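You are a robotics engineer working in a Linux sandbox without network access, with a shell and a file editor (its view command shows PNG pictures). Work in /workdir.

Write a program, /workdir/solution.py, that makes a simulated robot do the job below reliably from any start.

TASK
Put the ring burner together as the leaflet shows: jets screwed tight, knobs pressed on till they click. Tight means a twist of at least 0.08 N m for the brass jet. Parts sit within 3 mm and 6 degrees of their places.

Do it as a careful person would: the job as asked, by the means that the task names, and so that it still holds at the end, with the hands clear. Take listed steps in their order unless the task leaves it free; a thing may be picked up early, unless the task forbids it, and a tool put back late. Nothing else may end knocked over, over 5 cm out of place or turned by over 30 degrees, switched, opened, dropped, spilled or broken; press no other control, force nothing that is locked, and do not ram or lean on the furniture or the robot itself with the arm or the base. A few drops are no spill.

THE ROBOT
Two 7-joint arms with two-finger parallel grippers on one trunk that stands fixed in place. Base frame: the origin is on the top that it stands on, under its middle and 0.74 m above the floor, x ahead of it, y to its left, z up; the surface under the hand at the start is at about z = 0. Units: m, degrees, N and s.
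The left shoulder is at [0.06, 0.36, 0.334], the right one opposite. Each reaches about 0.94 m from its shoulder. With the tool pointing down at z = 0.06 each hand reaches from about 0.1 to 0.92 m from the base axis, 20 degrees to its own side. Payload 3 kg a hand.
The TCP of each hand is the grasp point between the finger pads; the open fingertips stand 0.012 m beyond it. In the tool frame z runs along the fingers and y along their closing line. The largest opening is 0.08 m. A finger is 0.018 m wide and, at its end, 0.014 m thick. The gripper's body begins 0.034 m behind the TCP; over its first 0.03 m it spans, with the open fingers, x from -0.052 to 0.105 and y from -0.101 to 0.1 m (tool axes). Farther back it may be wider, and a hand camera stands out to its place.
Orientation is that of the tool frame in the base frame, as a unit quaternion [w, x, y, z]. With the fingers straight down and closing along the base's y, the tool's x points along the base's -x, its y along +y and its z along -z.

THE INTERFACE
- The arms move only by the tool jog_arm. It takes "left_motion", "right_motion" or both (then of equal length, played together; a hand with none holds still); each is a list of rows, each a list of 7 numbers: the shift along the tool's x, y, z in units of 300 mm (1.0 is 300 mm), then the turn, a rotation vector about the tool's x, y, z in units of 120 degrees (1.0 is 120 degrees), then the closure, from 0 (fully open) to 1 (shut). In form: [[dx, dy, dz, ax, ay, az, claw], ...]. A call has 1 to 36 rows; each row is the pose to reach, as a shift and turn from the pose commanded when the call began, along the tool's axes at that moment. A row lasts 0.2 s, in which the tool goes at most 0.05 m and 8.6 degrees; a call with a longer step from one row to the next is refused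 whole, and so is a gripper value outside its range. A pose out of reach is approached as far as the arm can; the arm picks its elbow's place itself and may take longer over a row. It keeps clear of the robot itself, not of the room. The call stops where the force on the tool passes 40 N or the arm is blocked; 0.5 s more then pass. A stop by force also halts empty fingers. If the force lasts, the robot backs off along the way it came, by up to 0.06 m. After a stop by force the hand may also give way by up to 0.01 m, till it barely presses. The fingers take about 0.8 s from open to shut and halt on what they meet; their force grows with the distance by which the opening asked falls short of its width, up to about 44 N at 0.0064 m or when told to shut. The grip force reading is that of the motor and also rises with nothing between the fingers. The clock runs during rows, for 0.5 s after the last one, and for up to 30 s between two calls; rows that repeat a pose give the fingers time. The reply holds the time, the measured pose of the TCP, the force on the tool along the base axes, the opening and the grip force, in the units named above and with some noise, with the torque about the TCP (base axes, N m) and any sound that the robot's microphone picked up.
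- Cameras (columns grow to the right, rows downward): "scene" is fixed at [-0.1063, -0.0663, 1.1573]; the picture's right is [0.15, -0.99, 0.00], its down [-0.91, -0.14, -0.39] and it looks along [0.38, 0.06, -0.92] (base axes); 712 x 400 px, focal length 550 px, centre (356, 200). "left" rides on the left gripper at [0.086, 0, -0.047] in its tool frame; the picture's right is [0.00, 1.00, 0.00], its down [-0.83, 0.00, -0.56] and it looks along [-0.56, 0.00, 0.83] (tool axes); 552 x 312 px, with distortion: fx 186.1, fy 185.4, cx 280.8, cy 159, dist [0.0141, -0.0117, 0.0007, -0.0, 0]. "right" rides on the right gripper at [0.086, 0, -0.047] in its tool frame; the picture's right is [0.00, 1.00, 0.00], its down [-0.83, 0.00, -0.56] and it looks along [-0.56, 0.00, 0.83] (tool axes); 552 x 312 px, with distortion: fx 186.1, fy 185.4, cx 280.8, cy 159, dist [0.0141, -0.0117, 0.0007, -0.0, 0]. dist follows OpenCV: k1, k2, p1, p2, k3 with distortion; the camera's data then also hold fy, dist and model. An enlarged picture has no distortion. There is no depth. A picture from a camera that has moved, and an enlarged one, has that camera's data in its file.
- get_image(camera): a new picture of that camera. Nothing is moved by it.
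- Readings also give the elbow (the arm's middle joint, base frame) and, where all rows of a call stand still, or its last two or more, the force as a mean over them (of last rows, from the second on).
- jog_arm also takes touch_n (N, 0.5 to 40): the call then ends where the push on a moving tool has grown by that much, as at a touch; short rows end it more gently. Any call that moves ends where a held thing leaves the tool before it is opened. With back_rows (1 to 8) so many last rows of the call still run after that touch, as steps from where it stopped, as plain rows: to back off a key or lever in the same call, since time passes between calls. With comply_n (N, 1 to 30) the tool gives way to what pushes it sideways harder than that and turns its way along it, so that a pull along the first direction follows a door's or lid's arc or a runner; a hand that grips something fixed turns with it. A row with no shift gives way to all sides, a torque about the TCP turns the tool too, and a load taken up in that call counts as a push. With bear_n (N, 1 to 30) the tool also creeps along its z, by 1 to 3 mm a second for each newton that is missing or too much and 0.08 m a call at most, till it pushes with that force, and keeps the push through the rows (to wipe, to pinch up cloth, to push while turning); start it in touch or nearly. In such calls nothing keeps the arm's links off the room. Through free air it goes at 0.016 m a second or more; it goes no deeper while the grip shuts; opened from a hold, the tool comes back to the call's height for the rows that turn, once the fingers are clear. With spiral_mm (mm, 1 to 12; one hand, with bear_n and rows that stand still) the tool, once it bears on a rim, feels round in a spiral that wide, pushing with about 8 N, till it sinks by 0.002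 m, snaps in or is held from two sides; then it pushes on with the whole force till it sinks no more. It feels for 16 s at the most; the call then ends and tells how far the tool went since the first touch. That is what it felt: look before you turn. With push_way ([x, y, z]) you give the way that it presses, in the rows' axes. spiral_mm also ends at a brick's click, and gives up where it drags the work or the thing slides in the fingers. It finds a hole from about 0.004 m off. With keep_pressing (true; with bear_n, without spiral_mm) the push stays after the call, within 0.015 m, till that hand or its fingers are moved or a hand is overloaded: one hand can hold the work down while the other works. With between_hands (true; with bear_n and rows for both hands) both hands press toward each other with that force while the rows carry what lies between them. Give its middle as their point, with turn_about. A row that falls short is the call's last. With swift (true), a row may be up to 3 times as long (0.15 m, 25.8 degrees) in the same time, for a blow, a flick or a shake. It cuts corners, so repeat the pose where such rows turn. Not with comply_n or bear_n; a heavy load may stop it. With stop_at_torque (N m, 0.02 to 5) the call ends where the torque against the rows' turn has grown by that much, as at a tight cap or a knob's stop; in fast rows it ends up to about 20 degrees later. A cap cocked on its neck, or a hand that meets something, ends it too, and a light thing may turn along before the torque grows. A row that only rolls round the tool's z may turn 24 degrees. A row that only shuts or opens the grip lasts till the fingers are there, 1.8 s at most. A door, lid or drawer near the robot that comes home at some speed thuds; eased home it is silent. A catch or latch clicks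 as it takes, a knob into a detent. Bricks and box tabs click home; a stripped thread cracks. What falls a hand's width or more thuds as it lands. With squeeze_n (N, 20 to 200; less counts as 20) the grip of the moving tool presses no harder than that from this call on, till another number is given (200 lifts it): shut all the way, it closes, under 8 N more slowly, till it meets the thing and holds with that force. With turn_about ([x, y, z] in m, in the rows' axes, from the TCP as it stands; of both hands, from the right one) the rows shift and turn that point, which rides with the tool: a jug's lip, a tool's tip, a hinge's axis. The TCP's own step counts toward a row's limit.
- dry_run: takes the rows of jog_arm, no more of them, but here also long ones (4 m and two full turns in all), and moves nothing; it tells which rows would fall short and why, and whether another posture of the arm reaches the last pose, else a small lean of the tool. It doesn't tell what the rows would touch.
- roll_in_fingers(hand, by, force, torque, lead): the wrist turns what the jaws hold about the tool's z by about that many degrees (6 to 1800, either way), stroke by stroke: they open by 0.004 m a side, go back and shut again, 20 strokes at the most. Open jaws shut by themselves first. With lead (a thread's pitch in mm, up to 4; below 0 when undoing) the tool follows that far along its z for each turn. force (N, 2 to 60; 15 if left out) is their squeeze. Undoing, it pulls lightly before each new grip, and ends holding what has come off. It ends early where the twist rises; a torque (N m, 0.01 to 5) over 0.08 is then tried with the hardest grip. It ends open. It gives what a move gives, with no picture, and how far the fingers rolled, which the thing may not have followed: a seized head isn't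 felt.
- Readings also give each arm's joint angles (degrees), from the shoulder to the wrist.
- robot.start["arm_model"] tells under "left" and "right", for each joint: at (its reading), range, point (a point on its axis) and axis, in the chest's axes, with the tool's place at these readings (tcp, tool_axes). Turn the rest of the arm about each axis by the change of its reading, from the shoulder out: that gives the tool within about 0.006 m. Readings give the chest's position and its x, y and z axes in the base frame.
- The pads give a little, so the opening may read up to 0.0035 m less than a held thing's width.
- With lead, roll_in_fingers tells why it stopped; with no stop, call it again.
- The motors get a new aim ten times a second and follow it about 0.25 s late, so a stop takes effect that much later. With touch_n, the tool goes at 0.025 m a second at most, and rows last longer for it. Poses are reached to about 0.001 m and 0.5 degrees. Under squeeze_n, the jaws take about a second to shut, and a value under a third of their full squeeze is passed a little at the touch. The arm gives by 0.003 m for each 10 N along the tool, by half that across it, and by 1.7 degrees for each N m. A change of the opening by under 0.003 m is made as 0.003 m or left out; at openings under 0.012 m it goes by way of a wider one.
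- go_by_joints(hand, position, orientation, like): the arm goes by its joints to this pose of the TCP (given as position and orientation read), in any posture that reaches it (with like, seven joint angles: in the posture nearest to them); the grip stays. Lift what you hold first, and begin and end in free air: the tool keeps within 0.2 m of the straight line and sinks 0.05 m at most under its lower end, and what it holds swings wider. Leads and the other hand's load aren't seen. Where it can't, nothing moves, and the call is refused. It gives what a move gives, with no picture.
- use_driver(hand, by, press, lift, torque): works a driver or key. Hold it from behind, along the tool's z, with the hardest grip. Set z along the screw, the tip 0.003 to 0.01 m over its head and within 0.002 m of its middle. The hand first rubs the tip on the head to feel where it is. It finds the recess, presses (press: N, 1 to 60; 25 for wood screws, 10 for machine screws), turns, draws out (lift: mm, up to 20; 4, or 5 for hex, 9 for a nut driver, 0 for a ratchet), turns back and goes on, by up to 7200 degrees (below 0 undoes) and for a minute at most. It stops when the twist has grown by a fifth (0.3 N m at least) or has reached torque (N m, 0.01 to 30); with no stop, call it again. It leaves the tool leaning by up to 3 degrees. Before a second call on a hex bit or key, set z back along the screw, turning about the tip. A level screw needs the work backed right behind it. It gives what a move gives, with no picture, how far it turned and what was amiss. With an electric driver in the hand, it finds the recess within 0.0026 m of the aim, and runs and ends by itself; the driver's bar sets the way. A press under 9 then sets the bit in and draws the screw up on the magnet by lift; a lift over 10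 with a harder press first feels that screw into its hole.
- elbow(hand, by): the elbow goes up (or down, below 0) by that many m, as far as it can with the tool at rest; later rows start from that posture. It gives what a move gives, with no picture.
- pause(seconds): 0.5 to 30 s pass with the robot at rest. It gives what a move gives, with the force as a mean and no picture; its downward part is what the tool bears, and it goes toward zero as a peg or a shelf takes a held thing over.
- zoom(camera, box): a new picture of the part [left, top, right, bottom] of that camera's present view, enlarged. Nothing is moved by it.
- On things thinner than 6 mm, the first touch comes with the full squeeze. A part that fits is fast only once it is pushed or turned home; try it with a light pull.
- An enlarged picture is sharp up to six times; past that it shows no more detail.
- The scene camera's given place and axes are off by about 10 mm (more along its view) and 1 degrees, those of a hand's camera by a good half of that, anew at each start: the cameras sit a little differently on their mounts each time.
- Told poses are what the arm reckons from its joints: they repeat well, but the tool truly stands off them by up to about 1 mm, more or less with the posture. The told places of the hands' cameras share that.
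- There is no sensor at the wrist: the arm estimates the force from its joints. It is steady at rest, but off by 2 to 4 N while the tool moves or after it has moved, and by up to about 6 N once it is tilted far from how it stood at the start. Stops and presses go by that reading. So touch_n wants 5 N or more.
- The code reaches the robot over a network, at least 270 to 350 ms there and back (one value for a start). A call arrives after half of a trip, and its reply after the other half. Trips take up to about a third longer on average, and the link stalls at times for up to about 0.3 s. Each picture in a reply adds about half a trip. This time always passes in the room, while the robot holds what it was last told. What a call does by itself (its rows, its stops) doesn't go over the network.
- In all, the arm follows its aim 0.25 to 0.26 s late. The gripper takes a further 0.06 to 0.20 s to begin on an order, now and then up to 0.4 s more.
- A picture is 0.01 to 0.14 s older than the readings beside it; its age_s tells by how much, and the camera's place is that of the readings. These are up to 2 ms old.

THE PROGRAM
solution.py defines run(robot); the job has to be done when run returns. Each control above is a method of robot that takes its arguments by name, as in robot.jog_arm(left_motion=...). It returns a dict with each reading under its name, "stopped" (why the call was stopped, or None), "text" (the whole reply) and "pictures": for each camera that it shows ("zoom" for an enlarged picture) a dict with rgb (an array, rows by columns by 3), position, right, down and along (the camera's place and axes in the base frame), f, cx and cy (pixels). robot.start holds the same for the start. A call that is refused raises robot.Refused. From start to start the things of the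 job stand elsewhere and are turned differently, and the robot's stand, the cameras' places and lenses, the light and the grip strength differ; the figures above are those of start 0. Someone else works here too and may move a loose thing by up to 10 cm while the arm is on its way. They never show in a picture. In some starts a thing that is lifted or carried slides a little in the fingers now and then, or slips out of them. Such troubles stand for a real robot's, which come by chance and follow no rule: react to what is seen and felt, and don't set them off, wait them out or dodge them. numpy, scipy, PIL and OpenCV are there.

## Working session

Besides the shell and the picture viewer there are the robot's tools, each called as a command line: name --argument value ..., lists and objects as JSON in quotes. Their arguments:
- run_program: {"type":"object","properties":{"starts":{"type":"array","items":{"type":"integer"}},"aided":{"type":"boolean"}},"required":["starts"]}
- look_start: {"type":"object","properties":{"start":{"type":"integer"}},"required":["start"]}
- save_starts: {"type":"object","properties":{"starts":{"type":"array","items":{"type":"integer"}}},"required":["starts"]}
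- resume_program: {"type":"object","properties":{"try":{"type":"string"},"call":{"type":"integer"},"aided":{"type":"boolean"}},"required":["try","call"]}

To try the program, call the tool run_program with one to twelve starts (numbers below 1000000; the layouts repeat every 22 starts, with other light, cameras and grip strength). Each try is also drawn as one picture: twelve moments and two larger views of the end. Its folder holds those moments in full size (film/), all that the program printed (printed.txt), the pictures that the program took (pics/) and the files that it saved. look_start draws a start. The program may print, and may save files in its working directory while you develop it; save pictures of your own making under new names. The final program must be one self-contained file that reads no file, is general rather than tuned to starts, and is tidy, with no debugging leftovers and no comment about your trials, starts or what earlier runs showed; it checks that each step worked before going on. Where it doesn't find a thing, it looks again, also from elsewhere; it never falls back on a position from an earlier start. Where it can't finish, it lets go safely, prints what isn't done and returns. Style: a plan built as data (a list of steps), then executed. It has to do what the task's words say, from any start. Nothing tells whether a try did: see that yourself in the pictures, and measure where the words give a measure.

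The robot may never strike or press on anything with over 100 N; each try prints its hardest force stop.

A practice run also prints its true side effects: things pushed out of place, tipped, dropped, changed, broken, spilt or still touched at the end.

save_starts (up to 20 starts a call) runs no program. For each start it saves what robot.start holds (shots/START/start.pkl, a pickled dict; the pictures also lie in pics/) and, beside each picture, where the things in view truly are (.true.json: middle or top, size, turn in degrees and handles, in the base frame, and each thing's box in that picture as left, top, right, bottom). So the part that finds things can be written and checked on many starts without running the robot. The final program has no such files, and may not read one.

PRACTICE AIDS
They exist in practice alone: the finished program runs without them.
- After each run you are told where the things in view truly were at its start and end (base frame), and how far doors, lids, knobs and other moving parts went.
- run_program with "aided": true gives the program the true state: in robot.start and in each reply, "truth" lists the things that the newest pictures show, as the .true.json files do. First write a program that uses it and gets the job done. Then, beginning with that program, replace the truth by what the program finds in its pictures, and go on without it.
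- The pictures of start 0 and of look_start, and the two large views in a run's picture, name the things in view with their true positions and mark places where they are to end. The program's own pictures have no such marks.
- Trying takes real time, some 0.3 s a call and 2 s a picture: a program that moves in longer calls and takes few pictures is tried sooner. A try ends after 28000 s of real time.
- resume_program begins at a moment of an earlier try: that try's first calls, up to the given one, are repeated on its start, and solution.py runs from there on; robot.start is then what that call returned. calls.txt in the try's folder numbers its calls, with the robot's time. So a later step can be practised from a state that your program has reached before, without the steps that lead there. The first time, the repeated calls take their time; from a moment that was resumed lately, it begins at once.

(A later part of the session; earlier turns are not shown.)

```bash
cd /workdir && cat src/h_moves.py src/j_plan.py
```

```text
# ---------------------------------------------------------------- choosing grips and ways

HOVER = 55 * MM
TABLE = np.stack(np.meshgrid(np.arange(0.04, 0.72, CELL), np.arange(-0.84, 0.76, CELL)), -1).reshape(-1, 2)
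UPRIGHT, LYING = 0, 90
# The room in mm that the fingers and the rest of the hand need. Less is asked of a move the further it has come.
Margins = namedtuple("Margins", "fingers palm")
PICK_PLANNED, PICK_SEEN = Margins(0.7, 3), Margins(0, 1.5)
SEAT_PLANNED, SEAT_HELD, SEAT_SEEN = Margins(-1.2, 4.5), Margins(-1.8, 2.5), Margins(-2.5, 1.5)
# What a move costs more each time that it went wrong or that the arm fell short in it, and when it is given up.
WENT_WRONG, FELL_SHORT, GIVEN_UP = 6, 25, 45
# The tool comes to the hover pose in the posture q and goes on to the final pose with its fingers at the gap.
# The part, so wide between the pads, has the pose held_at in the tool's frame.
Move = namedtuple("Move", "cost arm q hover final gap width held_at")


def eased(margins, by):
    return Margins(margins.fingers - by / 2, margins.palm - by)


def nudged(move, final):
    """The move with a slightly different final pose, or None where that is far from its own."""
    if close(final, move.final, 8, 6):
        return move._replace(final=final, hover=shifted(final, move.hover[:3, 3] - move.final[:3, 3]))
    return None


def varied(options, count):
    """So many of the first moves, leaving out those that are much like an earlier one."""
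    given = []
    for move in options:
        if not any(move.arm is other.arm and np.abs(move.q - other.q).max() < 0.6 for other in given):
            given.append(move)
            yield move
            if len(given) == count:
                return


def grip_poses(grip):
    """Tool poses in a part's frame, the same once the closing fingers have turned the part into line, and their costs."""
    found = []
    for tip, lean, degrees, aside, skew in itertools.product(*grip[1:6]):
        height, lined_up = tip + 6 * abs(np.cos(np.radians(lean))) + 9 * abs(np.sin(np.radians(lean))), 90 * round(skew / 90)
        T = mm(R=turn(Z, degrees)) @ mm(*aside, height, turn(Y, 180 + lean)) @ mm(z=-6)
        found.append((T @ mm(R=turn(Z, skew)), T @ mm(R=turn(Z, lined_up)),
                      abs(lean) / 15 + 1.5 * grip.tips.index(tip) + abs(skew - lined_up) / 5))
    return map(np.array, zip(*found))


def hand_costs(poses, gap, bodies, own=(), margins=PICK_PLANNED):
    """What it costs that the hand comes near things at these poses; infinite where it touches them or its own part."""
    fingers, costs = finger_points(gap), np.zeros(len(poses))
    tips = fingers[:, 2] > 7 * MM
    for points, needed, ample in [(fingers[tips], margins.fingers, 0.7), (PALM.skin(10 * MM), margins.palm, 15),
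                                  (fingers[~tips], margins.fingers, 5)]:
        for chunk in np.array_split(np.flatnonzero(np.isfinite(costs)), len(poses) // 200 + 1):
            if len(chunk):
                placed = apply(poses[chunk], points)
                room = np.minimum(clearance(placed, bodies), placed[..., 2].min(1)) / MM
                free = np.minimum(room, clearance(placed, own) / MM) > needed
                costs[chunk] += np.where(free, 3 * np.maximum(1 - room / ample, 0), np.inf)
    return costs


def hover_poses(finals, backs, gap, bodies, margins):
    """For each final pose the first of the poses so far back from which the hand gets there, and which have one."""
    palm, fingers = PALM.skin(10 * MM), finger_points(gap)
    needed = np.repeat((margins.palm, margins.fingers), (len(palm), len(fingers))) * MM - 0.5 * MM
    hovers, found = finals.copy(), np.zeros(len(finals), bool)
    for back in backs:
        free = ~found
        for share in 1, 0.65, 0.3:
            hands = apply(shifted(finals, share * back)[free], np.vstack([palm, fingers]))
            free[free] = clearance(hands, bodies, needed) > 0
        hovers[free], found = shifted(finals, back)[free], found | free
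    return hovers, found


def moves(room, arms, finals, ways_in, costs, gap, width, holds):
    """Moves to the cheaper final poses from the hover poses that ways_in gives for them, the best first."""
    order = np.argsort(costs)[:min(720, np.isfinite(costs).sum())]
    holds, found = np.broadcast_to(holds, finals.shape), {arm: [] for arm in arms}
    for first in range(0, len(order), 72):
        wanting = [arm for arm in arms if len(found[arm]) < 6]
        if not wanting:
            break
        hovers, free = ways_in(finals[order[first:first + 72]])
        hovers, chosen = hovers[free], order[first:first + 72][free]
        for arm in wanting if free.any() else ():
            q, strains = room.postures(arm, finals[chosen])
            q, good = room.follow(arm, q, hovers)
            places = hovers[:, :3, 3]
            rises, outward = np.maximum(TRAVEL_HEIGHT - places[:, 2:], 0), unit((places - arm.links.shoulder) * (1, 1, 0))
            good &= np.isfinite(strains) & np.any(
                [room.follow(arm, q, shifted(hovers, rises * (Z + lean * outward)))[1] for lean in (0, 0.7)], axis=0)
            for index, hover, posture, strain in zip(chosen[good], hovers[good], q[good], strains[good]):
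                way, blame = np.abs(posture - arm.q).max(), room.blame(arm, finals[index])
                cost = costs[index] + strain + min(2.0, 3 * way) + 0.15 * way + blame
                if blame < GIVEN_UP:
                    found[arm].append(Move(cost, arm, posture, hover, finals[index], gap, width, holds[index]))
    return sorted(itertools.chain(*found.values()), key=lambda move: move.cost)


def from_above(height, gap, bodies, margins):
    return lambda finals: hover_poses(finals, [height * MM * Z], gap, bodies, margins)


def slightness(kind, holds):
    """What it costs that the pads reach only a little over the line along which a round part is widest."""
    if not kind.spine:
        return 0.0
    x, _, z = np.moveaxis(apply(holds, np.outer(kind.spine, Z) * MM), -1, 0) / MM
    depth = np.minimum(9 - np.abs(x), 12 - z).max(1)
    return np.where(depth > 2.5, 1.5 * np.maximum(5 - depth, 0), np.inf)


def picks(room, kind, T, grip, bodies, price=lambda held_at: 0.0):
    """Moves that bring the open fingers round a part at T; the price of a hold says how well it serves later."""
    poses, lined_up, costs = grip_poses(grip)
    margins = eased(PICK_PLANNED, room.daring)
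    centred = T @ poses
    possible = (centred[:, 2, 2] < -0.3) & (np.abs(centred[:, 2, 1]) < (0.45 if abs(T[2, 2]) > 0.7 else 0.15))
    possible &= angle(T[:3, 2], Z) <= grip.steepest
    costs = costs[possible] + 4 * np.abs(centred[possible, 2, 1])
    lifts = np.array([0, 1.5, 3, 4.5][:2 if T[2, 2] > 0.99 else 4])
    centred, lined_up = (np.vstack([shifted(T @ column[possible], lift * MM * Z) for lift in lifts])
                         for column in (poses, lined_up))
    holds = np.linalg.inv(lined_up) @ T
    costs = (costs + lifts[:, None]).ravel() + slightness(kind, holds)
    costs[np.isfinite(costs)] += [price(held_at) for held_at in holds[np.isfinite(costs)]]
    centred, holds, costs = (column[np.isfinite(costs)] for column in (centred, holds, costs))
    for rank, (margin, sweep) in enumerate(grip.openings if len(costs) else ()):
        finals, gap = centred @ mm(y=sweep), (grip.width + 2 * (margin + abs(sweep))) * MM
        total = costs + 2 * rank + hand_costs(finals, gap, bodies, [(kind.shape, T)], margins)
        if sweep:
            total += hand_costs(finals, grip.width * MM, bodies, margins=margins)
            total[np.abs(headroom(kind.shape, finals @ holds, bodies) - headroom(kind.shape, T, bodies)) > MM] = np.inf

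        def ways_in(finals):
            backs = -finals[:, :3, 2], Z, unit(Z * 2 + finals[:, :3, 2] * (1, 1, 0))
            return hover_poses(finals, [HOVER * back for back in backs], gap, bodies + [(kind.shape, T)], margins)

        yield from moves(room, room.arms, finals, ways_in, total, gap, grip.width * MM, holds)


def seating_costs(kind, finals, gap, bodies, margins):
    return hand_costs(shifted(finals, kind.stop * MM * Z), gap, bodies, margins=margins)


def seatings(room, arm, kind, held_at, width, seat, bodies, margins=SEAT_PLANNED):
    """Moves that put a held part on its seat."""
    if angle(held_at[:3, 2], -Z) > max(abs(lean) for grip in kind.grips for lean in grip.leans) + 5:
        return []
    finals = np.array([seat @ mm(R=turn(Z, degrees)) @ inverse(held_at) for degrees in kind.turns])
    gap = width + kind.slack * MM
    return moves(room, [arm], finals, from_above(kind.entry + 22, gap, bodies, margins),
                 seating_costs(kind, finals, gap, bodies, margins), gap, width, held_at)


def righting(kind, held_at, aim):
    """The tool's tilt that sets a held part down nearest to the aimed tilt, and how far it stays off it."""
    hand = np.vstack([finger_corners(0), PALM.creases[0]])
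    tilts = np.arange(-70, 71)
    ups = np.c_[np.sin(np.radians(tilts)), np.zeros(len(tilts)), -np.cos(np.radians(tilts))]
    needed = np.where(hand[:, 2] > 0, 0.8 * MM, 6 * MM)
    drops = (ups @ apply(held_at, kind.shape.creases[0][::5]).T).min(1) - (ups @ hand.T - needed).min(1)
    misses = np.abs(np.degrees(np.arccos(np.clip(ups @ held_at[:3, 2], -1, 1))) - aim)
    misses = np.where(drops > 0, 200 + 10 * drops / MM, misses)
    best = np.argmin(misses + np.abs(tilts) / 10)
    return tilts[best], misses[best]


def free_spots(room, shape, near, bodies):
    """Level places on the board or the table with room around them, spread out, the nearest first."""
    spots = floors(TABLE[(TABLE[:, 0] > 0.16) & (TABLE[:, 0] < 0.52) & (np.abs(TABLE[:, 1]) < 0.66)], bodies)
    spots = spots[spots[:, 2] < BOARD_TOP + 2 * MM]
    ring = circle(shape.radius + 10 * MM, 0, 10 * MM)[0]
    under = clearance((spots[:, None] + ring - 2 * MM * Z)[..., None, :], [(BOARD, room.board)]) < 0
    level = under.all(1) | (spots[:, 2] < 2 * MM) & ~under.any(1)
    around = np.vstack([circle(radius * shape.radius, z * MM, 10 * MM)[0] for z in (15, 60) for radius in (0.1, 0.5, 1)])
    others = [body for body in bodies if body[0] is not BOARD]
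    chosen = []
    for spot in sorted(spots[level & (clearance(spots[:, None] + around, others) > 22 * MM)],
                       key=lambda spot: np.linalg.norm(spot - near)):
        if len(chosen) < 14 and all(np.linalg.norm(spot - other) > 35 * MM + 5 * MM * len(chosen) for other in chosen):
            chosen.append(spot)
    return chosen


def set_downs(room, arm, kind, held_at, width, tilt, spot, bodies):
    """Moves that put a held part down on the spot, with the tool at that tilt."""
    finals = np.array([resting(kind.shape, pointing_down(yaw, tilt) @ held_at[:3, :3], spot) @ inverse(held_at)
                       for yaw in range(0, 360, 20)])
    gap = width + 12 * MM
    finals = shifted(finals, max(spot[2] + MM - apply(finals[0], finger_points(gap))[:, 2].min(), 0) * Z)
    return moves(room, [arm], finals, from_above(30, gap, bodies, PICK_PLANNED), hand_costs(finals, gap, bodies),
                 gap, width, held_at)


def come_to_rest(kind, T, aim):
    """The pose that a part takes when it is let go at T, close to the aimed tilt."""
    R = swing(T[:3, 2], Z if aim == UPRIGHT else T[:3, 2] * (1, 1, 0)) @ T[:3, :3]
    ground = np.r_[apply(T, kind.shape.middle)[:2], apply(T, kind.shape.creases[0])[:, 2].min()]
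    return turned_right(kind, resting(kind.shape, R, ground), [], [])


class Planner:
    """Chooses how a part gets to its seat: straight from where it lies, or by way of setting it down anew."""

    def __init__(self, room, kind, seat, bodies):
        self.room, self.kind, self.seat, self.bodies = room, kind, seat, bodies + room.barred
        self.seating_costs, self.onward_costs = {}, {}

    def can_come(self, move):
        """Whether the empty hand gets to the move."""
        return Passage(self.room, move.arm, self.bodies, move.gap).route(Room.parked(move.arm), move.q) is not None

    def can_carry(self, q, move):
        """Whether the loaded hand gets from the posture q to the move."""
        passage = Passage(self.room, move.arm, self.bodies, move.width, self.kind, move.held_at)
        return passage.route(passage.raised(q), move.q) is not None

    def seating(self, arm, q, held_at, width, margins=SEAT_PLANNED):
        """The best move that takes the held part from the posture q to its seat, or None."""
        options = seatings(self.room, arm, self.kind, held_at, width, self.seat, self.bodies, margins)
        return next((move for move in options[:2] + options[2::3][:3] if self.can_carry(q, move)), None)

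    def seating_cost(self, move):
        axes = move.held_at[:3, 2:].round(3).ravel(), move.held_at[:3, 0].round(1) * (self.kind.turns != ALL_ROUND)
        key = (move.arm, *np.concatenate(axes))
        if key not in self.seating_costs:
            options = seatings(self.room, move.arm, self.kind, move.held_at, move.width, self.seat, self.bodies)
            self.seating_costs[key] = options[0].cost if options else np.inf
        return self.seating_costs[key]

    def direct(self, T):
        """The best move that takes the part at T in a hold in which it can be seated, or None."""
        best = None
        for rank, grip in enumerate(self.kind.grips):
            bound = best.cost - 1 if best else np.inf
            if bound < 6 + 3 * rank:
                break
            options = [move._replace(cost=move.cost + 2 * rank + self.seating_cost(move) / 2)
                       for move in itertools.islice(picks(self.room, self.kind, T, grip, self.bodies), 40)]
            options = sorted((move for move in options if move.cost < bound), key=lambda move: move.cost)
            best = next((move for move in varied(options, 4)
                         if self.can_come(move) and self.seating(move.arm, move.q, move.held_at, move.width)), best)
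        return best

    def righting_picks(self, T, aim):
        """Moves that take the part at T in a hold in which it can be set down at the aimed tilt."""

        def price(held_at):
            miss = righting(self.kind, held_at, aim)[1]
            return miss / 5 if miss < 0.85 * self.kind.regrips[aim].play else np.inf

        for grip in self.kind.regrips[aim].grips:
            yield from varied(picks(self.room, self.kind, T, grip, self.bodies, price), 4)

    @cached_property
    def spots(self):
        return free_spots(self.room, self.kind.shape, self.seat[:3, 3], self.bodies)

    def onward_cost(self, move, aim):
        """What it costs to take the part on from where the move sets it down at the aimed tilt."""
        T = come_to_rest(self.kind, move.final @ move.held_at, aim)
        key = tuple(T[:3, 2:].round(2).ravel())
        if key not in self.onward_costs:
            onward = self.direct(T) if aim == UPRIGHT else self.indirect(T, [UPRIGHT])
            self.onward_costs[key] = onward.cost if onward else np.inf
        return self.onward_costs[key]

    def put_down(self, arm, q, held_at, width, aim, anyhow=False, content=np.inf):
        """The best move from the posture q that sets the part down at the aimed tilt in a handy place, or anyhow.

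        The search ends at the first place from which taking the part on costs less than content."""
        tilt, miss = righting(self.kind, held_at, aim)
        if miss >= self.kind.regrips[aim].play and not anyhow:
            return None
        options = [move._replace(cost=move.cost + 0.2 * rank + 2 * choice) for rank, spot in enumerate(self.spots)
                   for choice, move in enumerate(varied(
                       set_downs(self.room, arm, self.kind, held_at, width, tilt, spot, self.bodies), 2))]
        priced = ((0 if anyhow else self.onward_cost(move, aim), move) for move in sorted(options, key=lambda move: move.cost))
        found = []
        for onward, move in itertools.islice((pair for pair in priced if np.isfinite(pair[0])), 6):
            if self.can_carry(q, move):
                found.append(move._replace(cost=move.cost + onward))
                if onward < content:
                    break
        return min(found, key=lambda move: move.cost, default=None)

    def parking(self, arm, anyhow):
        """The best move that sets the arm's part down, upright if its hold allows that, and the aimed tilt."""
        aims = [aim for aim, regrip in self.kind.regrips.items() if righting(self.kind, arm.held_at, aim)[1] < regrip.play]
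        for aim, forced in [(aim, False) for aim in aims[:1]] + anyhow * [(min(aims, default=UPRIGHT), True)]:
            if move := self.put_down(arm, arm.q, arm.held_at, arm.held_width, aim, forced, 16 if aim == UPRIGHT else 28):
                return move, aim
        return None, None

    def indirect(self, T, aims=(UPRIGHT, LYING)):
        """The best move that takes the part at T so that it can be set down in a handier way, or None."""
        for aim in filter(self.kind.regrips.get, aims if T[2, 2] < 0.85 else [UPRIGHT]):
            for move in self.righting_picks(T, aim):
                if self.can_come(move) and self.put_down(move.arm, move.q, move.held_at, move.width, aim):
                    return move._replace(cost=move.cost + 10 + aim)
        return None
# ---------------------------------------------------------------- the plan (lengths in mm, angles in degrees)

ALL_ROUND = tuple(range(0, 360, 15))
ANY_LEAN = [lean for lean in range(-175, 181, 5) if abs(lean) <= 70 or lean % 15 == 0]
# A family of grips: the width between the pads, how far over the part's foot the fingertips may end, how far the tool
# may lean off the part's axis, the turns about that axis at which it may come, how far off the axis, its own turns,
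# its openings (the room that an open finger leaves, and how far the closing fingers sweep the part along), and how
# far the part may be tilted.
Grip = namedtuple("Grip", "width tips leans approaches asides skews openings steepest",
                  defaults=((0,), ALL_ROUND, ((0, 0),), (0,), ((5, 0), (2.5, 0)), 180))
# A way of setting a part down: how many degrees off the aimed tilt it may be let go, and the grips that take it for that.
Regrip = namedtuple("Regrip", "play grips")


def leaning(width, tips, approaches=ALL_ROUND):
    return tuple(Grip(width, tips, leans, approaches) for leans in ((0,), (-15, 15), (-30, 30)))


@dataclass(frozen=True, eq=False)
class Kind:
    name: str
    shape: Shape
    colour: str
    grips: tuple                        # those in which it can be seated, the better ones first
    regrips: dict                       # the ways of setting it down, by their tilts
    entry: float                        # the height over its seat at which it begins to meet its mates
    turns: tuple = ALL_ROUND            # the turns about its axis at which it sits right
    stop: float = 0                     # the height over its seat below which the hand can't follow it
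    slack: float = 7                    # how far the fingers open to let it go there
    sway: float = ANY_SWAY              # how far it may tilt on the way
    spine: tuple = ()                   # the heights at which a round part has its full width
    reversible: bool = False
    attitudes: tuple = SMALL_ATTITUDES


def small(name, shape, colour, grips, **others):
    """A kind of round part that fits between the fingers and may lie any way."""
    usual, length = grips[0], 2 * shape.middle[2] / MM
    sweep = (FULL_GAP / MM - usual.width) / 2 - 2.5
    leaned = usual._replace(leans=ANY_LEAN)
    swept = leaned._replace(openings=[(2.5, share * sweep) for share in (-0.5, 0.5, -1, 1)])
    shallow = Grip(usual.width, [tip for tip in max(usual.tips) + np.arange(-6, 7, 3) if tip > 0],
                   range(-40, 41, 5), asides=[(x, 0) for x in range(-6, 7, 3)],
                   openings=[(2.5, share * sweep) for share in (0, -0.5, 0.5)], steepest=50)
    skewed = usual._replace(leans=(-90, 90), skews=(-30, -15, 15, 30), openings=((9, 0),))
    endwise = Grip(length, (length / 2 - 9,), (-90, 90), skews=(75, 90, 105), openings=((7, 0),))
    regrips = {UPRIGHT: Regrip(26, (leaned, shallow, swept)), LYING: Regrip(26, (leaned, skewed, endwise, swept))}
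    spine = tuple(z for z in range(int(length) + 1) if shape.distance(np.array([usual.width / 2 - 1.6, 0, z]) * MM) < 0.3 * MM)
    return Kind(name, shape, colour, grips, regrips, spine=spine, **others)


def ring(name, shape, colour, **others):
    """A kind of large, heavy ring, which is taken across its band and kept level."""
    grips = (Grip(45, (5,), asides=((0, -68), (0, 68))),)
    return Kind(name, shape, colour, grips, {UPRIGHT: Regrip(26, grips)}, slack=3.5, sway=8,
                attitudes=RING_ATTITUDES, **others)


SUPPORT_GRIPS = (*leaning(10, (66,), (180,)), Grip(10, (66,), (0, -15, 15), (0,)),
                 Grip(10, (74,), (35, 45), (180,), ((25, 0), (35, 0))))
BY_FACES = Grip(10, (66, 45, 20), ANY_LEAN, (0, 180))
BY_EDGES = Grip(21, (42, 30), (-65, -55, -45, 45, 55, 65), (90, 270), ((-4, 0), (4, 0)))
SUPPORT_REGRIPS = {UPRIGHT: Regrip(3, (BY_FACES, BY_EDGES)),
                   LYING: Regrip(26, (BY_FACES, Grip(21, (45, 30, 10), (-105, -90, -75, 75, 90, 105), (90, 270))))}
KINDS = {kind.name: kind for kind in [
    ring("flame ring", FLAME_RING, "brass", entry=6, stop=2),
    small("flame cap", CAP, "brass", (Grip(56, (5.5,)),), entry=5, stop=1.5, slack=3),
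    small("collar", COLLAR, "copper", leaning(43.6, (2, 7, 11)), entry=60, stop=17, reversible=True),
    small("knob", KNOB, "red", leaning(33.5, (2, 6, 10)), entry=12),
    small("jet", JET, "brass", (Grip(17, (2,)),), entry=8.5),
    ring("burner ring", BURNER_RING, "grey", entry=7.5, turns=(0, 180)),
    small("tube", TUBE, "grey", leaning(36, (30, 18, 8)), entry=32),
    small("cup", CUP, "grey", leaning(56, (2, 7, 10)), entry=7.5),
    Kind("pan support", SUPPORT, "black", SUPPORT_GRIPS, SUPPORT_REGRIPS, entry=27, turns=(0,),
         attitudes=SUPPORT_ATTITUDES)]}

# A step fastens a part of a kind on its seat in the frame, where it rests on the parts of the steps named as mates.
Step = namedtuple("Step", "name kind seat mates fasten")


def build_plan():
    studs = dict(zip(("middle", "right", "left"), STUDS))
    rows = [(f"{side} jet", "jet", mm(*at, 28), (), Job.screw) for side, at in studs.items()]
    rows += [(f"{side} tube", "tube", mm(*at, 20), (), Job.set_in) for side, at in studs.items()]
    rows += [(f"{side} collar", "collar", mm(*at, 23), (f"{side} tube",), Job.slip_over) for side, at in studs.items()]
    rows += [("cup", "cup", mm(z=75.4), ("middle tube",), Job.set_in),
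             ("burner ring", "burner ring", mm(z=75.4), ("right tube", "left tube"), Job.set_in),
             ("flame ring", "flame ring", mm(z=87.4), ("burner ring",), Job.set_in),
             ("flame cap", "flame cap", mm(z=87.7), ("cup",), Job.set_in)]
    rows += [(f"pan support {number}", "pan support", at @ mm(z=35), (), Job.set_in)
             for number, at in enumerate(SOCKETS, 1)]
    rows += [(f"{side} knob", "knob", mm(*at, 36), (), Job.press) for side, at in zip(("right", "left"), STEMS)]
    return [Step(name, KINDS[kind], seat, mates, fasten) for name, kind, seat, mates, fasten in rows]


def run(robot):
    plan = build_plan()
    job = Job(robot, plan)
    try:
        for step in plan:
            job.carry_out(step)
    except Setback as setback:
        print(f"Stopped: {setback}.")
    job.withdraw()
    undone = [step.name for step in plan if step.name not in job.done]
    print(f"Not done: {', '.join(undone)}." if undone else "The burner is put together.")
```

```bash
cd /workdir && cat src/g_search.py src/b_shapes.py src/c_kinematics.py
```

```text
# ---------------------------------------------------------------- finding things

CELL = 20 * MM
# A way of resting: the orientation, how many degrees the tilt may be off it, how much to believe in it,
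# and whether it takes something to lean on.
Attitude = namedtuple("Attitude", "R play belief leaning", defaults=(False,))
Guess = namedtuple("Guess", "score T attitude")
LEVEL, OVERTURNED = Attitude(np.eye(3), 0.3, 1.0), Attitude(turn(Y, 180), 3, 0.75)


def attitudes(R, step, *traits):
    return [Attitude(turn(Z, yaw) @ R, *traits) for yaw in range(0, 360, step)]


SMALL_ATTITUDES = (LEVEL, OVERTURNED, *attitudes(turn(Y, 20), 45, 8, 0.92, True),
                   *attitudes(turn(Y, 44), 45, 8, 0.88, True), *attitudes(turn(Y, 90), 15, 4, 1.0))
RING_ATTITUDES = (LEVEL, OVERTURNED, *attitudes(turn(Y, 6), 90, 4, 0.9, True))
# A pan support stands, lies on a face, or rests on its back, on its top or on both its ends.
SUPPORT_ATTITUDES = (*attitudes(np.eye(3), 12, 0.4, 1), *attitudes(turn(X, 90), 12, 4, 0.8),
                     *attitudes(turn(X, -90), 12, 4, 0.8), *attitudes(turn(Y, 90), 12, 2, 0.7),
                     *attitudes(turn(Y, 180), 12, 2, 0.55), *attitudes(turn(Y, -63.3), 12, 2, 0.7))


def find_frame(views):
    """Roughly where the frame stands, from the pattern of its brass studs and stems."""
    marks = []
    for view in views:
        _, _, stats, middles = cv2.connectedComponentsWithStats(view.colours["brass"].astype(np.uint8))
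        for area, point in zip(stats[1:, cv2.CC_STAT_AREA], view.cast(middles[1:], 40 * MM)):
            if 150 < area / (MM * view.scale(point)) ** 2 < 900:
                marks.append(point * (1, 1, 0))
    pattern, guesses = np.c_[STUDS + STEMS, np.zeros(5)] * MM, []
    for a, b in itertools.permutations(marks, 2):
        if abs(np.linalg.norm(b - a) - np.linalg.norm(pattern[2] - pattern[1])) < 12 * MM:
            T = pose((a + b) / 2, np.c_[np.cross(unit(b - a), Z), unit(b - a), Z])
            guesses.append((cKDTree(marks).query(apply(T, pattern))[0].max(), shifted(T, BOARD_TOP * Z)))
    miss, T = min(guesses, key=lambda guess: guess[0], default=(np.inf, None))
    return T if miss < 14 * MM else None


def floors(places, bodies):
    """The points above these places of the table on which something could rest."""
    columns = np.insert(places, 2, 0, axis=1)[:, None] + np.arange(-1, 150, 2)[:, None] * MM * Z
    solid = (clearance(columns[..., None, :], bodies) < 0) | (columns[..., 2] < 0)
    top = solid[:, :-8] & ~np.any([solid[:, k:k - 8 or None] for k in range(1, 9)], axis=0)
    return columns[:, :-8][top] + MM * Z


def resting(shape, R, point):
    """The pose with that orientation in which the shape rests above the point."""
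    return pose(point - (*R[:2] @ shape.middle, (shape.creases[0] @ R[2]).min()), R)


def guesses(kind, views, spots):
    """Scored first guesses at the poses of things of that kind that rest near the spots."""
    shape, hints = kind.shape, [view.hints(kind.colour) for view in views]
    probes = shape.skin()[::len(shape.skin()) // 40]
    for attitude in kind.attitudes:
        rest = resting(shape, attitude.R, np.zeros(3))
        shown, hinted = np.zeros((2, len(spots), len(views)), bool)
        for index, (view, away) in enumerate(zip(views, hints)):
            near = view.holds(spots, -shape.radius * view.scale(view.cast(view.centre, 0)))
            points = spots[near, None] + apply(rest, probes)
            inside = view.holds(points)
            columns, rows = np.moveaxis(np.clip(view.project(points), 0, view.size - 1).astype(int), -1, 0)
            close = away[rows, columns] < 0.7 * CELL * view.focus / np.linalg.norm(points - view.eye, axis=-1)
            shown[near, index] = inside.mean(1) > 0.4
            hinted[near, index] = shown[near, index] & ((close & inside).sum(1) > 0.8 * inside.sum(1))
        for index in np.flatnonzero(hinted.sum(1) > 0.3 * shown.sum(1)):
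            T, score = slide(shape, shifted(rest, spots[index]), itertools.compress(views, hinted[index]), 0.55 * CELL)
            yield Guess(score * attitude.belief, T, attitude)


def showing(views, shape, T):
    return [view for view in views if view.holds(apply(T, shape.creases[0][::20])).mean() > 0.3]


def headroom(shape, T, bodies):
    """How far a pose floats above what could carry it; below zero where it sinks in."""
    skin = apply(T, shape.skin())
    return np.minimum(clearance(skin, bodies), skin[..., 2].min(-1))


def steadiness(shape, T, bodies, leaning):
    """How believable a rest is: the middle has to be over the points that carry it, and a leaning thing propped up."""
    skin = apply(T, shape.skin())
    gaps = np.minimum(clearance(skin[:, None], bodies), skin[:, 2])
    feet = skin[gaps < gaps.min() + 1.5 * MM + 0.04 * shape.radius] - apply(T, shape.middle)
    overhang = -(feet @ circle(1, 0, 0.2)[0].T).max(0).min()
    return 0.65 if leaning and np.ptp(feet[:, 2]) < 5 * MM else np.interp(overhang, (MM, 5 * MM), (1, 0.65))


def settle(kind, guess, views, bodies):
    """Fits a guess to the views, resting on something; gives the fitted guess and the share of its edges seen."""
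    shape, play, views = kind.shape, guess.attitude.play, showing(views, kind.shape, guess.T)
    T = fit(shape, guess.T, views, certainty((8, 8, 0.5 + 0.3 * play), (play, play, 10)), bodies)[0]
    if play > 1:
        T = fit(shape, shifted(T, -headroom(shape, T, bodies) * Z), views, certainty((8, 8, 0.5), (play, play, 10)),
                bodies, reaches=(1.6, 0.9, 0.5))[0]
    share, count, cover = agreement(shape, T, views, bodies, kind.colour)
    share *= abs(headroom(shape, T, bodies)) < 4 * MM
    belief = guess.attitude.belief * steadiness(shape, T, bodies, guess.attitude.leaning)
    return Guess(share * np.sqrt(count) * belief, T, guess.attitude), share * min(1.0, cover / 0.6)


def unlike(kind, A, B):
    degrees = angle(A[:3, 2], B[:3, 2]) if len(kind.turns) > 1 else apart(A, B)[1]
    return degrees > 17 or abs(A[2, 3] - B[2, 3]) > 6 * MM


def turned_right(kind, T, views, bodies):
    """Settles a round thing's turn about its axis: by its holes, or else with its y axis level."""
    shape, axis = kind.shape, T[:3, 2] * (-1 if kind.reversible and T[2, 2] < 0 else 1)
    if shape.bores and views:
        views = showing(views, shape, T)
        T = max((T @ mm(R=turn(Z, degrees)) for degrees in range(0, 180, 2)), key=lambda U: slide(shape, U, views, 0)[1])
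        return fit(shape, T, views, certainty((2, 2, 0.5), (0.5, 0.5, 3)), bodies)[0]
    if len(kind.turns) <= 2:
        return T
    heading = np.degrees(np.arctan2(axis[1], axis[0])) if np.hypot(*axis[:2]) > 0.02 else 0
    R = swing(turn(Z, heading) @ turn(Y, angle(axis, Z)) @ Z, axis) @ turn(Z, heading) @ turn(Y, angle(axis, Z))
    return pose(apply(T, shape.middle * Z) - R @ (shape.middle * Z), R)


def explain(views, kind, T):
    for view in views:
        if view.holds(apply(T, kind.shape.creases[0])).any():
            view.explain(kind.shape, T, {"grey": ["black"], "black": []}.get(kind.colour, [kind.colour]))


def search(kind, count, views, places, bodies, expected=None):
    """The poses of up to so many things of that kind near the places; the views no longer show them afterwards."""
    shape, bodies, found, misses = kind.shape, list(bodies), [], 0
    spots = np.vstack([floors(places + step, bodies) - (*step, 0) for step in CELL * square(1)[[1, 3, 4, 5, 7]]])
    ranked = sorted(guesses(kind, views, np.unique(spots.round(4), axis=0)), key=lambda guess: -guess.score)
    ranked = [guess for guess in ranked if guess.score > 0]
    if expected is not None:
        nearest = min(kind.attitudes, key=lambda attitude: angle(attitude.R[:, 2], expected[:3, 2]))
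        ranked.append(Guess(0, expected, nearest._replace(belief=1.1 * nearest.belief)))
    while ranked and len(found) < count and misses < 6:
        middles = np.array([apply(guess.T, shape.middle) for guess in ranked])
        near = np.linalg.norm(middles - middles[0], axis=1) < min(shape.radius, 25 * MM)
        rivals = []
        for guess in itertools.compress(ranked, near):
            if guess.T is expected or (len(rivals) < 7 and guess.score > 0.6 * ranked[0].score
                                       and all(unlike(kind, guess.T, rival.T) for rival in rivals)):
                rivals.append(guess)
        ranked = list(itertools.compress(ranked, ~near))
        best, share = max((settle(kind, rival, views, bodies) for rival in rivals), key=lambda pair: pair[0].score)
        if share < (0.3 if kind.colour == "grey" else 0.18):
            misses += 1
            continue
        found.append(turned_right(kind, best.T, views, bodies))
        bodies.append((shape, found[-1]))
        explain(views, kind, found[-1])
        ranked = [guess for guess in ranked if clearance(apply(guess.T, shape.skin()[::7]), bodies[-1:]) > 0]
    return found
# ---------------------------------------------------------------- the parts (mm, standing on z = 0)

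BOARD_TOP = 10 * MM
STUDS = [(0, 0), (0, -68), (0, 68)]
STEMS = [(-143, -34), (-143, 34)]
SOCKETS = [mm(R=turn(Z, bearing)) @ mm(112.4) for bearing in (-135, 135, -45, 45)]
ON_EDGE = mm(R=turn(X, 90))


def lathe(*profile, step=1.5):
    return Shape([Lathe(profile)], step=step)


BOARD = Shape([block(-190, 150, -440, 440, -10, 0), block(-189, 149, -439, 439, -50, -1)], step=6)
LEAFLET = Shape([Prism([[(152, -10), (304, 253), (330, 253), (330, -10)]], (-213, 213), ON_EDGE)], step=30)
FITTINGS = Shape(
    [Lathe([(0, 19.7), (11.9, 19.7), (11.9, 26.2), (10.5, 28), (3.8, 28), (3.8, 36.2), (0, 36.2)], mm(*at))
     for at in STUDS]
    + [Prism([polygon(11.1, 6)], (27.9, 36), mm(*at)) for at in STEMS]
    + [Lathe([(0, 36), (3.9, 36), (3.9, 47), (2.9, 48), (0, 48)], mm(*at)) for at in STEMS]
    + [Lathe([(0, 54.3), (4.2, 54.3), (4.2, 87), (0, 87)], mm(-143.5, 0, 20.3) @ ON_EDGE)])
FRAME = Shape(
    [Lathe([(0, 0), (115, 0), (115, 14), (127.4, 14), (127.4, 19.7), (0, 19.7)]),
     block(-164.1, -115.5, -54.3, 54.3, 0, 27.9), *FITTINGS.solids]
    + [Prism([rectangle(-15.3, 15.3, -9.3, 9.3), rectangle(-12.4, 12.4, -6.4, 6.4)], (19.7, 62), at)
       for at in SOCKETS])

JET = lathe((4.5, 0), (8.35, 0), (8.35, 11.6), (8.35, 15.4), (3, 23.9), (0.7, 23.9), (0.7, 10), (4.5, 10), step=0.8)
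TUBE = lathe((12.5, 0), (22, 0), (22, 3.2), (18, 3.2), (18, 54.4), (17, 55.4), (14, 55.4), (14, 61.5),
             (12.5, 62.6), (9.3, 62.6), (9.3, 40), (12.5, 36))
COLLAR = lathe((19, 0), (21.8, 0), (21.8, 18), (19, 18))
CUP = lathe((14.7, 0), (28, 0), (28, 17.3), (25, 17.3), (24.1, 16.3), (24.1, 7), (16.2, 7), (14.7, 5.3))
CAP = lathe((0, 0), (23, 0), (23, 5), (28.1, 5), (28.1, 12.6), (21.5, 17.6), (0, 18))
KNOB = lathe((4, 0), (16.6, 0), (16.6, 13.3), (15.4, 13.3), (15.4, 19.8), (0, 21.5), (0, 12), (4, 12))
BURNER_RING = Shape(
    [Lathe([(46.7, 0), (89.8, 0), (89.8, 18), (86.5, 18), (86.5, 8), (49.9, 8), (49.9, 18), (46.7, 18)])],
    [Lathe([(0, -9), (14.6, -9), (14.6, 0), (14.6, 8), (14.6, 19), (0, 19)], mm(0, y)) for y in (-68, 68)], step=3)
FLAME_RING = lathe((50.5, 0), (86, 0), (86, 6), (90, 6), (90, 10), (84, 15.8), (52, 15.8), (46, 10),
                   (46, 6), (50.5, 6), step=3)
SUPPORT = Shape([Prism([[(-10.5, 0), (10.5, 0), (10.5, 86.6), (5.8, 92), (-52, 92), (-52, 82.4), (-10.5, 72.7)]],
                       (-4.8, 4.8), ON_EDGE)])
HOLDER = Shape([Prism([rectangle(-15.5, 15.5, -9.5, 9.5), rectangle(-11.5, 11.5, -6, 6)], (0, 22))])

# ---------------------------------------------------------------- the hand (mm, tool frame)

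SIDEWAYS = mm(R=np.c_[Y, Z, X])
FINGER = Shape([Prism([[(0, 12), (13, 12), (15, 9), (15, -4), (26, -23), (26, -34), (0, -34)]], (-9, 9), SIDEWAYS)])
PALM = Shape([Prism([[(-20, -34), (20, -34), (32, -70), (32, -100), (-32, -100), (-32, -70)]], (-102, 102), ON_EDGE),
              Prism([[(-26, -41), (-45, -41), (-52, -48), (-52, -86), (-26, -86)]], (-21, 21), ON_EDGE),
              Prism([[(66, -60), (90, -46), (99, -52), (105, -62), (75, -90), (30, -100), (30, -86)]],
                    (-14, 14), ON_EDGE)], step=5)
CAMERA = mm(86, 0, -47, np.c_[Y, (-0.8269, 0, -0.5624), (-0.5624, 0, 0.8269)])


def finger_places(gap):
    return [pose(side * gap / 2 * Y, turn(Z, 90 - 90 * side)) for side in (1, -1)]
# ---------------------------------------------------------------- kinematics

JOINT_OFFSETS = np.array([(0, 0, 0), (0, 0, 0), (0, 0, 0), (82.5, 0, 316), (-82.5, 0, 384), (0, 0, 0),
                          (-88, 0, 0)]) * MM
TOOL_LENGTH = 207 * MM
# Rods that cover the arm: link (-1 is the foot), both ends and radius in mm, number of balls.
RODS = [(-1, (0, 0, -290), (0, 0, -210), 72, 3), (-1, (-85, 0, -290), (-50, 0, -255), 70, 2),
        (0, (0, 0, -140), (0, -25, -70), 58, 2), (0, (0, -70, 0), (0, 70, 0), 58, 4),
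        (1, (0, 25, 70), (0, 0, 210), 57, 4), (2, (50, 35, 265), (50, 35, 265), 57, 1),
        (3, (0, -58, 0), (0, 58, 0), 55, 3), (3, (-50, -35, 50), (-82.5, 0, 100), 57, 2),
        (4, (0, 0, -240), (0, -10, -190), 55, 2), (4, (0, -45, -145), (0, -85, -50), 38, 4),
        (4, (0, 0, 0), (0, -80, 0), 50, 3), (5, (-45, 0, -10), (-45, 0, -10), 58, 1),
        (6, (0, 0, -42), (0, 0, 75), 47, 4), (6, (0, -72, 140), (0, 72, 140), 38, 5),
        (6, (-32, 0, 143), (55, 0, 128), 27, 3), (6, (88, 0, 147), (88, 0, 147), 20, 1),
        (6, (0, -45, 195), (0, 45, 195), 20, 4)]
BALL_LINK, BALL_AT, BALL_RADIUS = map(np.array, zip(*[
    (link, at * MM, radius * MM) for link, a, b, radius, count in RODS for at in np.linspace(a, b, count)]))
HAND_BALLS = (BALL_LINK == 6) & (BALL_AT[:, 2] > 0.1)
# How far the robot itself keeps a hand or an arm from each ball of another limb.
BALL_MARGIN = np.where(BALL_LINK < 0, 0, np.where(BALL_AT[:, 2] < -60 * MM, 7 * MM, 14 * MM))
UPPER_BALLS = (BALL_LINK >= 0) & (BALL_LINK <= 4)
BALL_PAIRS = np.nonzero((BALL_LINK[:, None] - BALL_LINK >= 4) & (BALL_LINK < 2)
                        | HAND_BALLS[:, None] & (BALL_LINK >= 2) & (BALL_LINK <= 4))
# The turns of the wrist about the tool's axis, away from the shoulder's direction, at which postures are sought.
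WRIST_TURNS = np.radians([0, 180, *np.outer((1, -1), (8, 16, 26, 38, 52, 68, 85, 105, 125, 145, 163)).ravel()])


def about(axis, radians):
    return Rotation.from_rotvec(np.multiply.outer(radians.ravel(), axis)).as_matrix().reshape(*radians.shape, 3, 3)


class Linkage:
    """One arm's kinematics. Joint angles are in radians and count alike for both arms."""

    def __init__(self, model, chest):
        self.shoulder = np.array(chest) + model['point'][0]
        self.signs = np.where(np.arange(7) % 2, 1, np.sign(model['axis'][0][2]))
        self.low, self.high = np.sort(np.radians(model['range']) * self.signs[:, None], axis=1).T
        self.side = np.sign(self.shoulder[1])

    def frames(self, q):
        R = np.broadcast_to(np.eye(3), q.shape[:-1] + (3, 3))
        p = np.broadcast_to(self.shoulder, q.shape[:-1] + (3,))
        turns, places = [], []
        for joint, offset in enumerate(JOINT_OFFSETS):
            p = p + R @ offset
            a, b = (2, 0) if joint % 2 else (0, 1)
            cos, sin = np.cos(q[..., joint, None]), np.sin(q[..., joint, None])
            before, R = R, R.copy()
            R[..., a] = cos * before[..., a] + sin * before[..., b]
            R[..., b] = cos * before[..., b] - sin * before[..., a]
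            turns.append(R)
            places.append(p)
        return np.stack(turns, -3), np.stack(places, -2)

    def tool(self, q):
        R, p = self.frames(q)
        T = np.tile(np.eye(4), q.shape[:-1] + (1, 1))
        T[..., :3, :3], T[..., :3, 3] = R[..., 6, :, :], p[..., 6, :] + TOOL_LENGTH * R[..., 6, :, 2]
        return T

    def balls(self, q):
        R, p = self.frames(q)
        centres = p[..., BALL_LINK, :] + np.einsum('...bij,bj->...bi', R[..., BALL_LINK, :, :], BALL_AT)
        centres[..., BALL_LINK < 0, :] = self.shoulder + BALL_AT[BALL_LINK < 0]
        return centres

    def own_clearance(self, balls):
        a, b = BALL_PAIRS
        needed = BALL_RADIUS[a] + BALL_RADIUS[b] + BALL_MARGIN[b] * (BALL_LINK[b] < 2)
        return (np.linalg.norm(balls[..., a, :] - balls[..., b, :], axis=-1) - needed).min(-1)

    def play(self, q):
        """How far the nearest joint is from its stop, in degrees."""
        return np.degrees(np.minimum(q - self.low, self.high - q).min(-1))

    def follow(self, q, targets, rounds=6):
        """The postures nearest to q that reach the targets, and which of them do."""
        free = True
        for _ in range(rounds):
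            R, p = self.frames(q)
            tcp = p[:, 6] + TOOL_LENGTH * R[:, 6, :, 2]
            axes = np.stack([R[:, joint, :, 1 if joint % 2 else 2] for joint in range(7)], 1)
            J = np.concatenate([np.cross(axes, tcp[:, None] - p), 0.2 * axes], 2) * free
            error = np.c_[targets[:, :3, 3] - tcp, 0.2 * spin_vector(targets[:, :3, :3] @ R[:, 6].transpose(0, 2, 1))]
            step = (J @ np.linalg.solve(J.transpose(0, 2, 1) @ J + 1e-4 * np.eye(6), error[..., None]))[..., 0]
            step /= np.maximum(1, np.abs(step).max(1, keepdims=True) / 0.4)
            q = np.clip(q + step, self.low, self.high)
            free = ((q > self.low) & (q < self.high))[..., None]
        return q, np.linalg.norm(error, axis=1) < 0.5 * MM

    def trace(self, q, path):
        """The postures along a path of poses, or None where the arm can't follow it."""
        postures = [q]
        for target in path:
            q, reached = self.follow(postures[-1][None], target[None])
            if not reached[0]:
                return None
            postures.append(q[0])
        return np.array(postures)

    def postures(self, targets):
        """For each target a spread of postures, solved in closed form, and which of them reach it."""
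        (upper_x, _, upper_z), (fore_x, _, fore_z) = JOINT_OFFSETS[3:5]
        upper, fore = np.linalg.norm(JOINT_OFFSETS[3:5], axis=1)
        R = targets[:, None, :3, :3]
        flange = np.einsum('nij,ni->nj', R[:, 0], targets[:, :3, 3] - self.shoulder) - TOOL_LENGTH * Z
        q7 = np.tile(np.pi - np.arctan2(flange[:, 1:2], flange[:, :1]) + WRIST_TURNS, 2)
        wrist = np.einsum('nkij,nj->nki', about(Z, q7), flange) - JOINT_OFFSETS[6]
        bend = (np.sum(wrist ** 2, axis=2) - upper ** 2 - fore ** 2) / (2 * upper * fore)
        q4 = np.arctan2(upper_x, upper_z) - np.arctan2(fore_x, fore_z) + np.arccos(bend.clip(-1, 1))
        along = (fore_z + upper_x * np.sin(q4) + upper_z * np.cos(q4)) / np.hypot(wrist[..., 0], wrist[..., 2])
        q6 = np.repeat((1, -1), len(WRIST_TURNS)) * np.arccos(along.clip(-1, 1)) - np.arctan2(wrist[..., 0], wrist[..., 2])
        seen = np.einsum('nkij,nkj->nki', about(Y, q6), wrist)
        q5 = np.pi - np.arctan2(seen[..., 1], seen[..., 0])
        R = R @ about(Z, -q7) @ about(Y, -q6) @ about(Z, -q5) @ about(Y, -q4)
        q = np.stack([np.arctan2(R[..., 1, 2], R[..., 0, 2]), np.arccos(R[..., 2, 2].clip(-1, 1)),
                      np.arctan2(R[..., 2, 1], -R[..., 2, 0]), q4, q5, q6, q7], -1)
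        q = np.hstack([q, q * (1, -1, 1, 1, 1, 1, 1) + (np.pi, 0, np.pi, 0, 0, 0, 0)])
        middle = (self.low + self.high) / 2
        q = middle + (q - middle + np.pi) % (2 * np.pi) - np.pi
        return q, np.tile((np.abs(bend) < 1) & (np.abs(along) < 1), 2)
```

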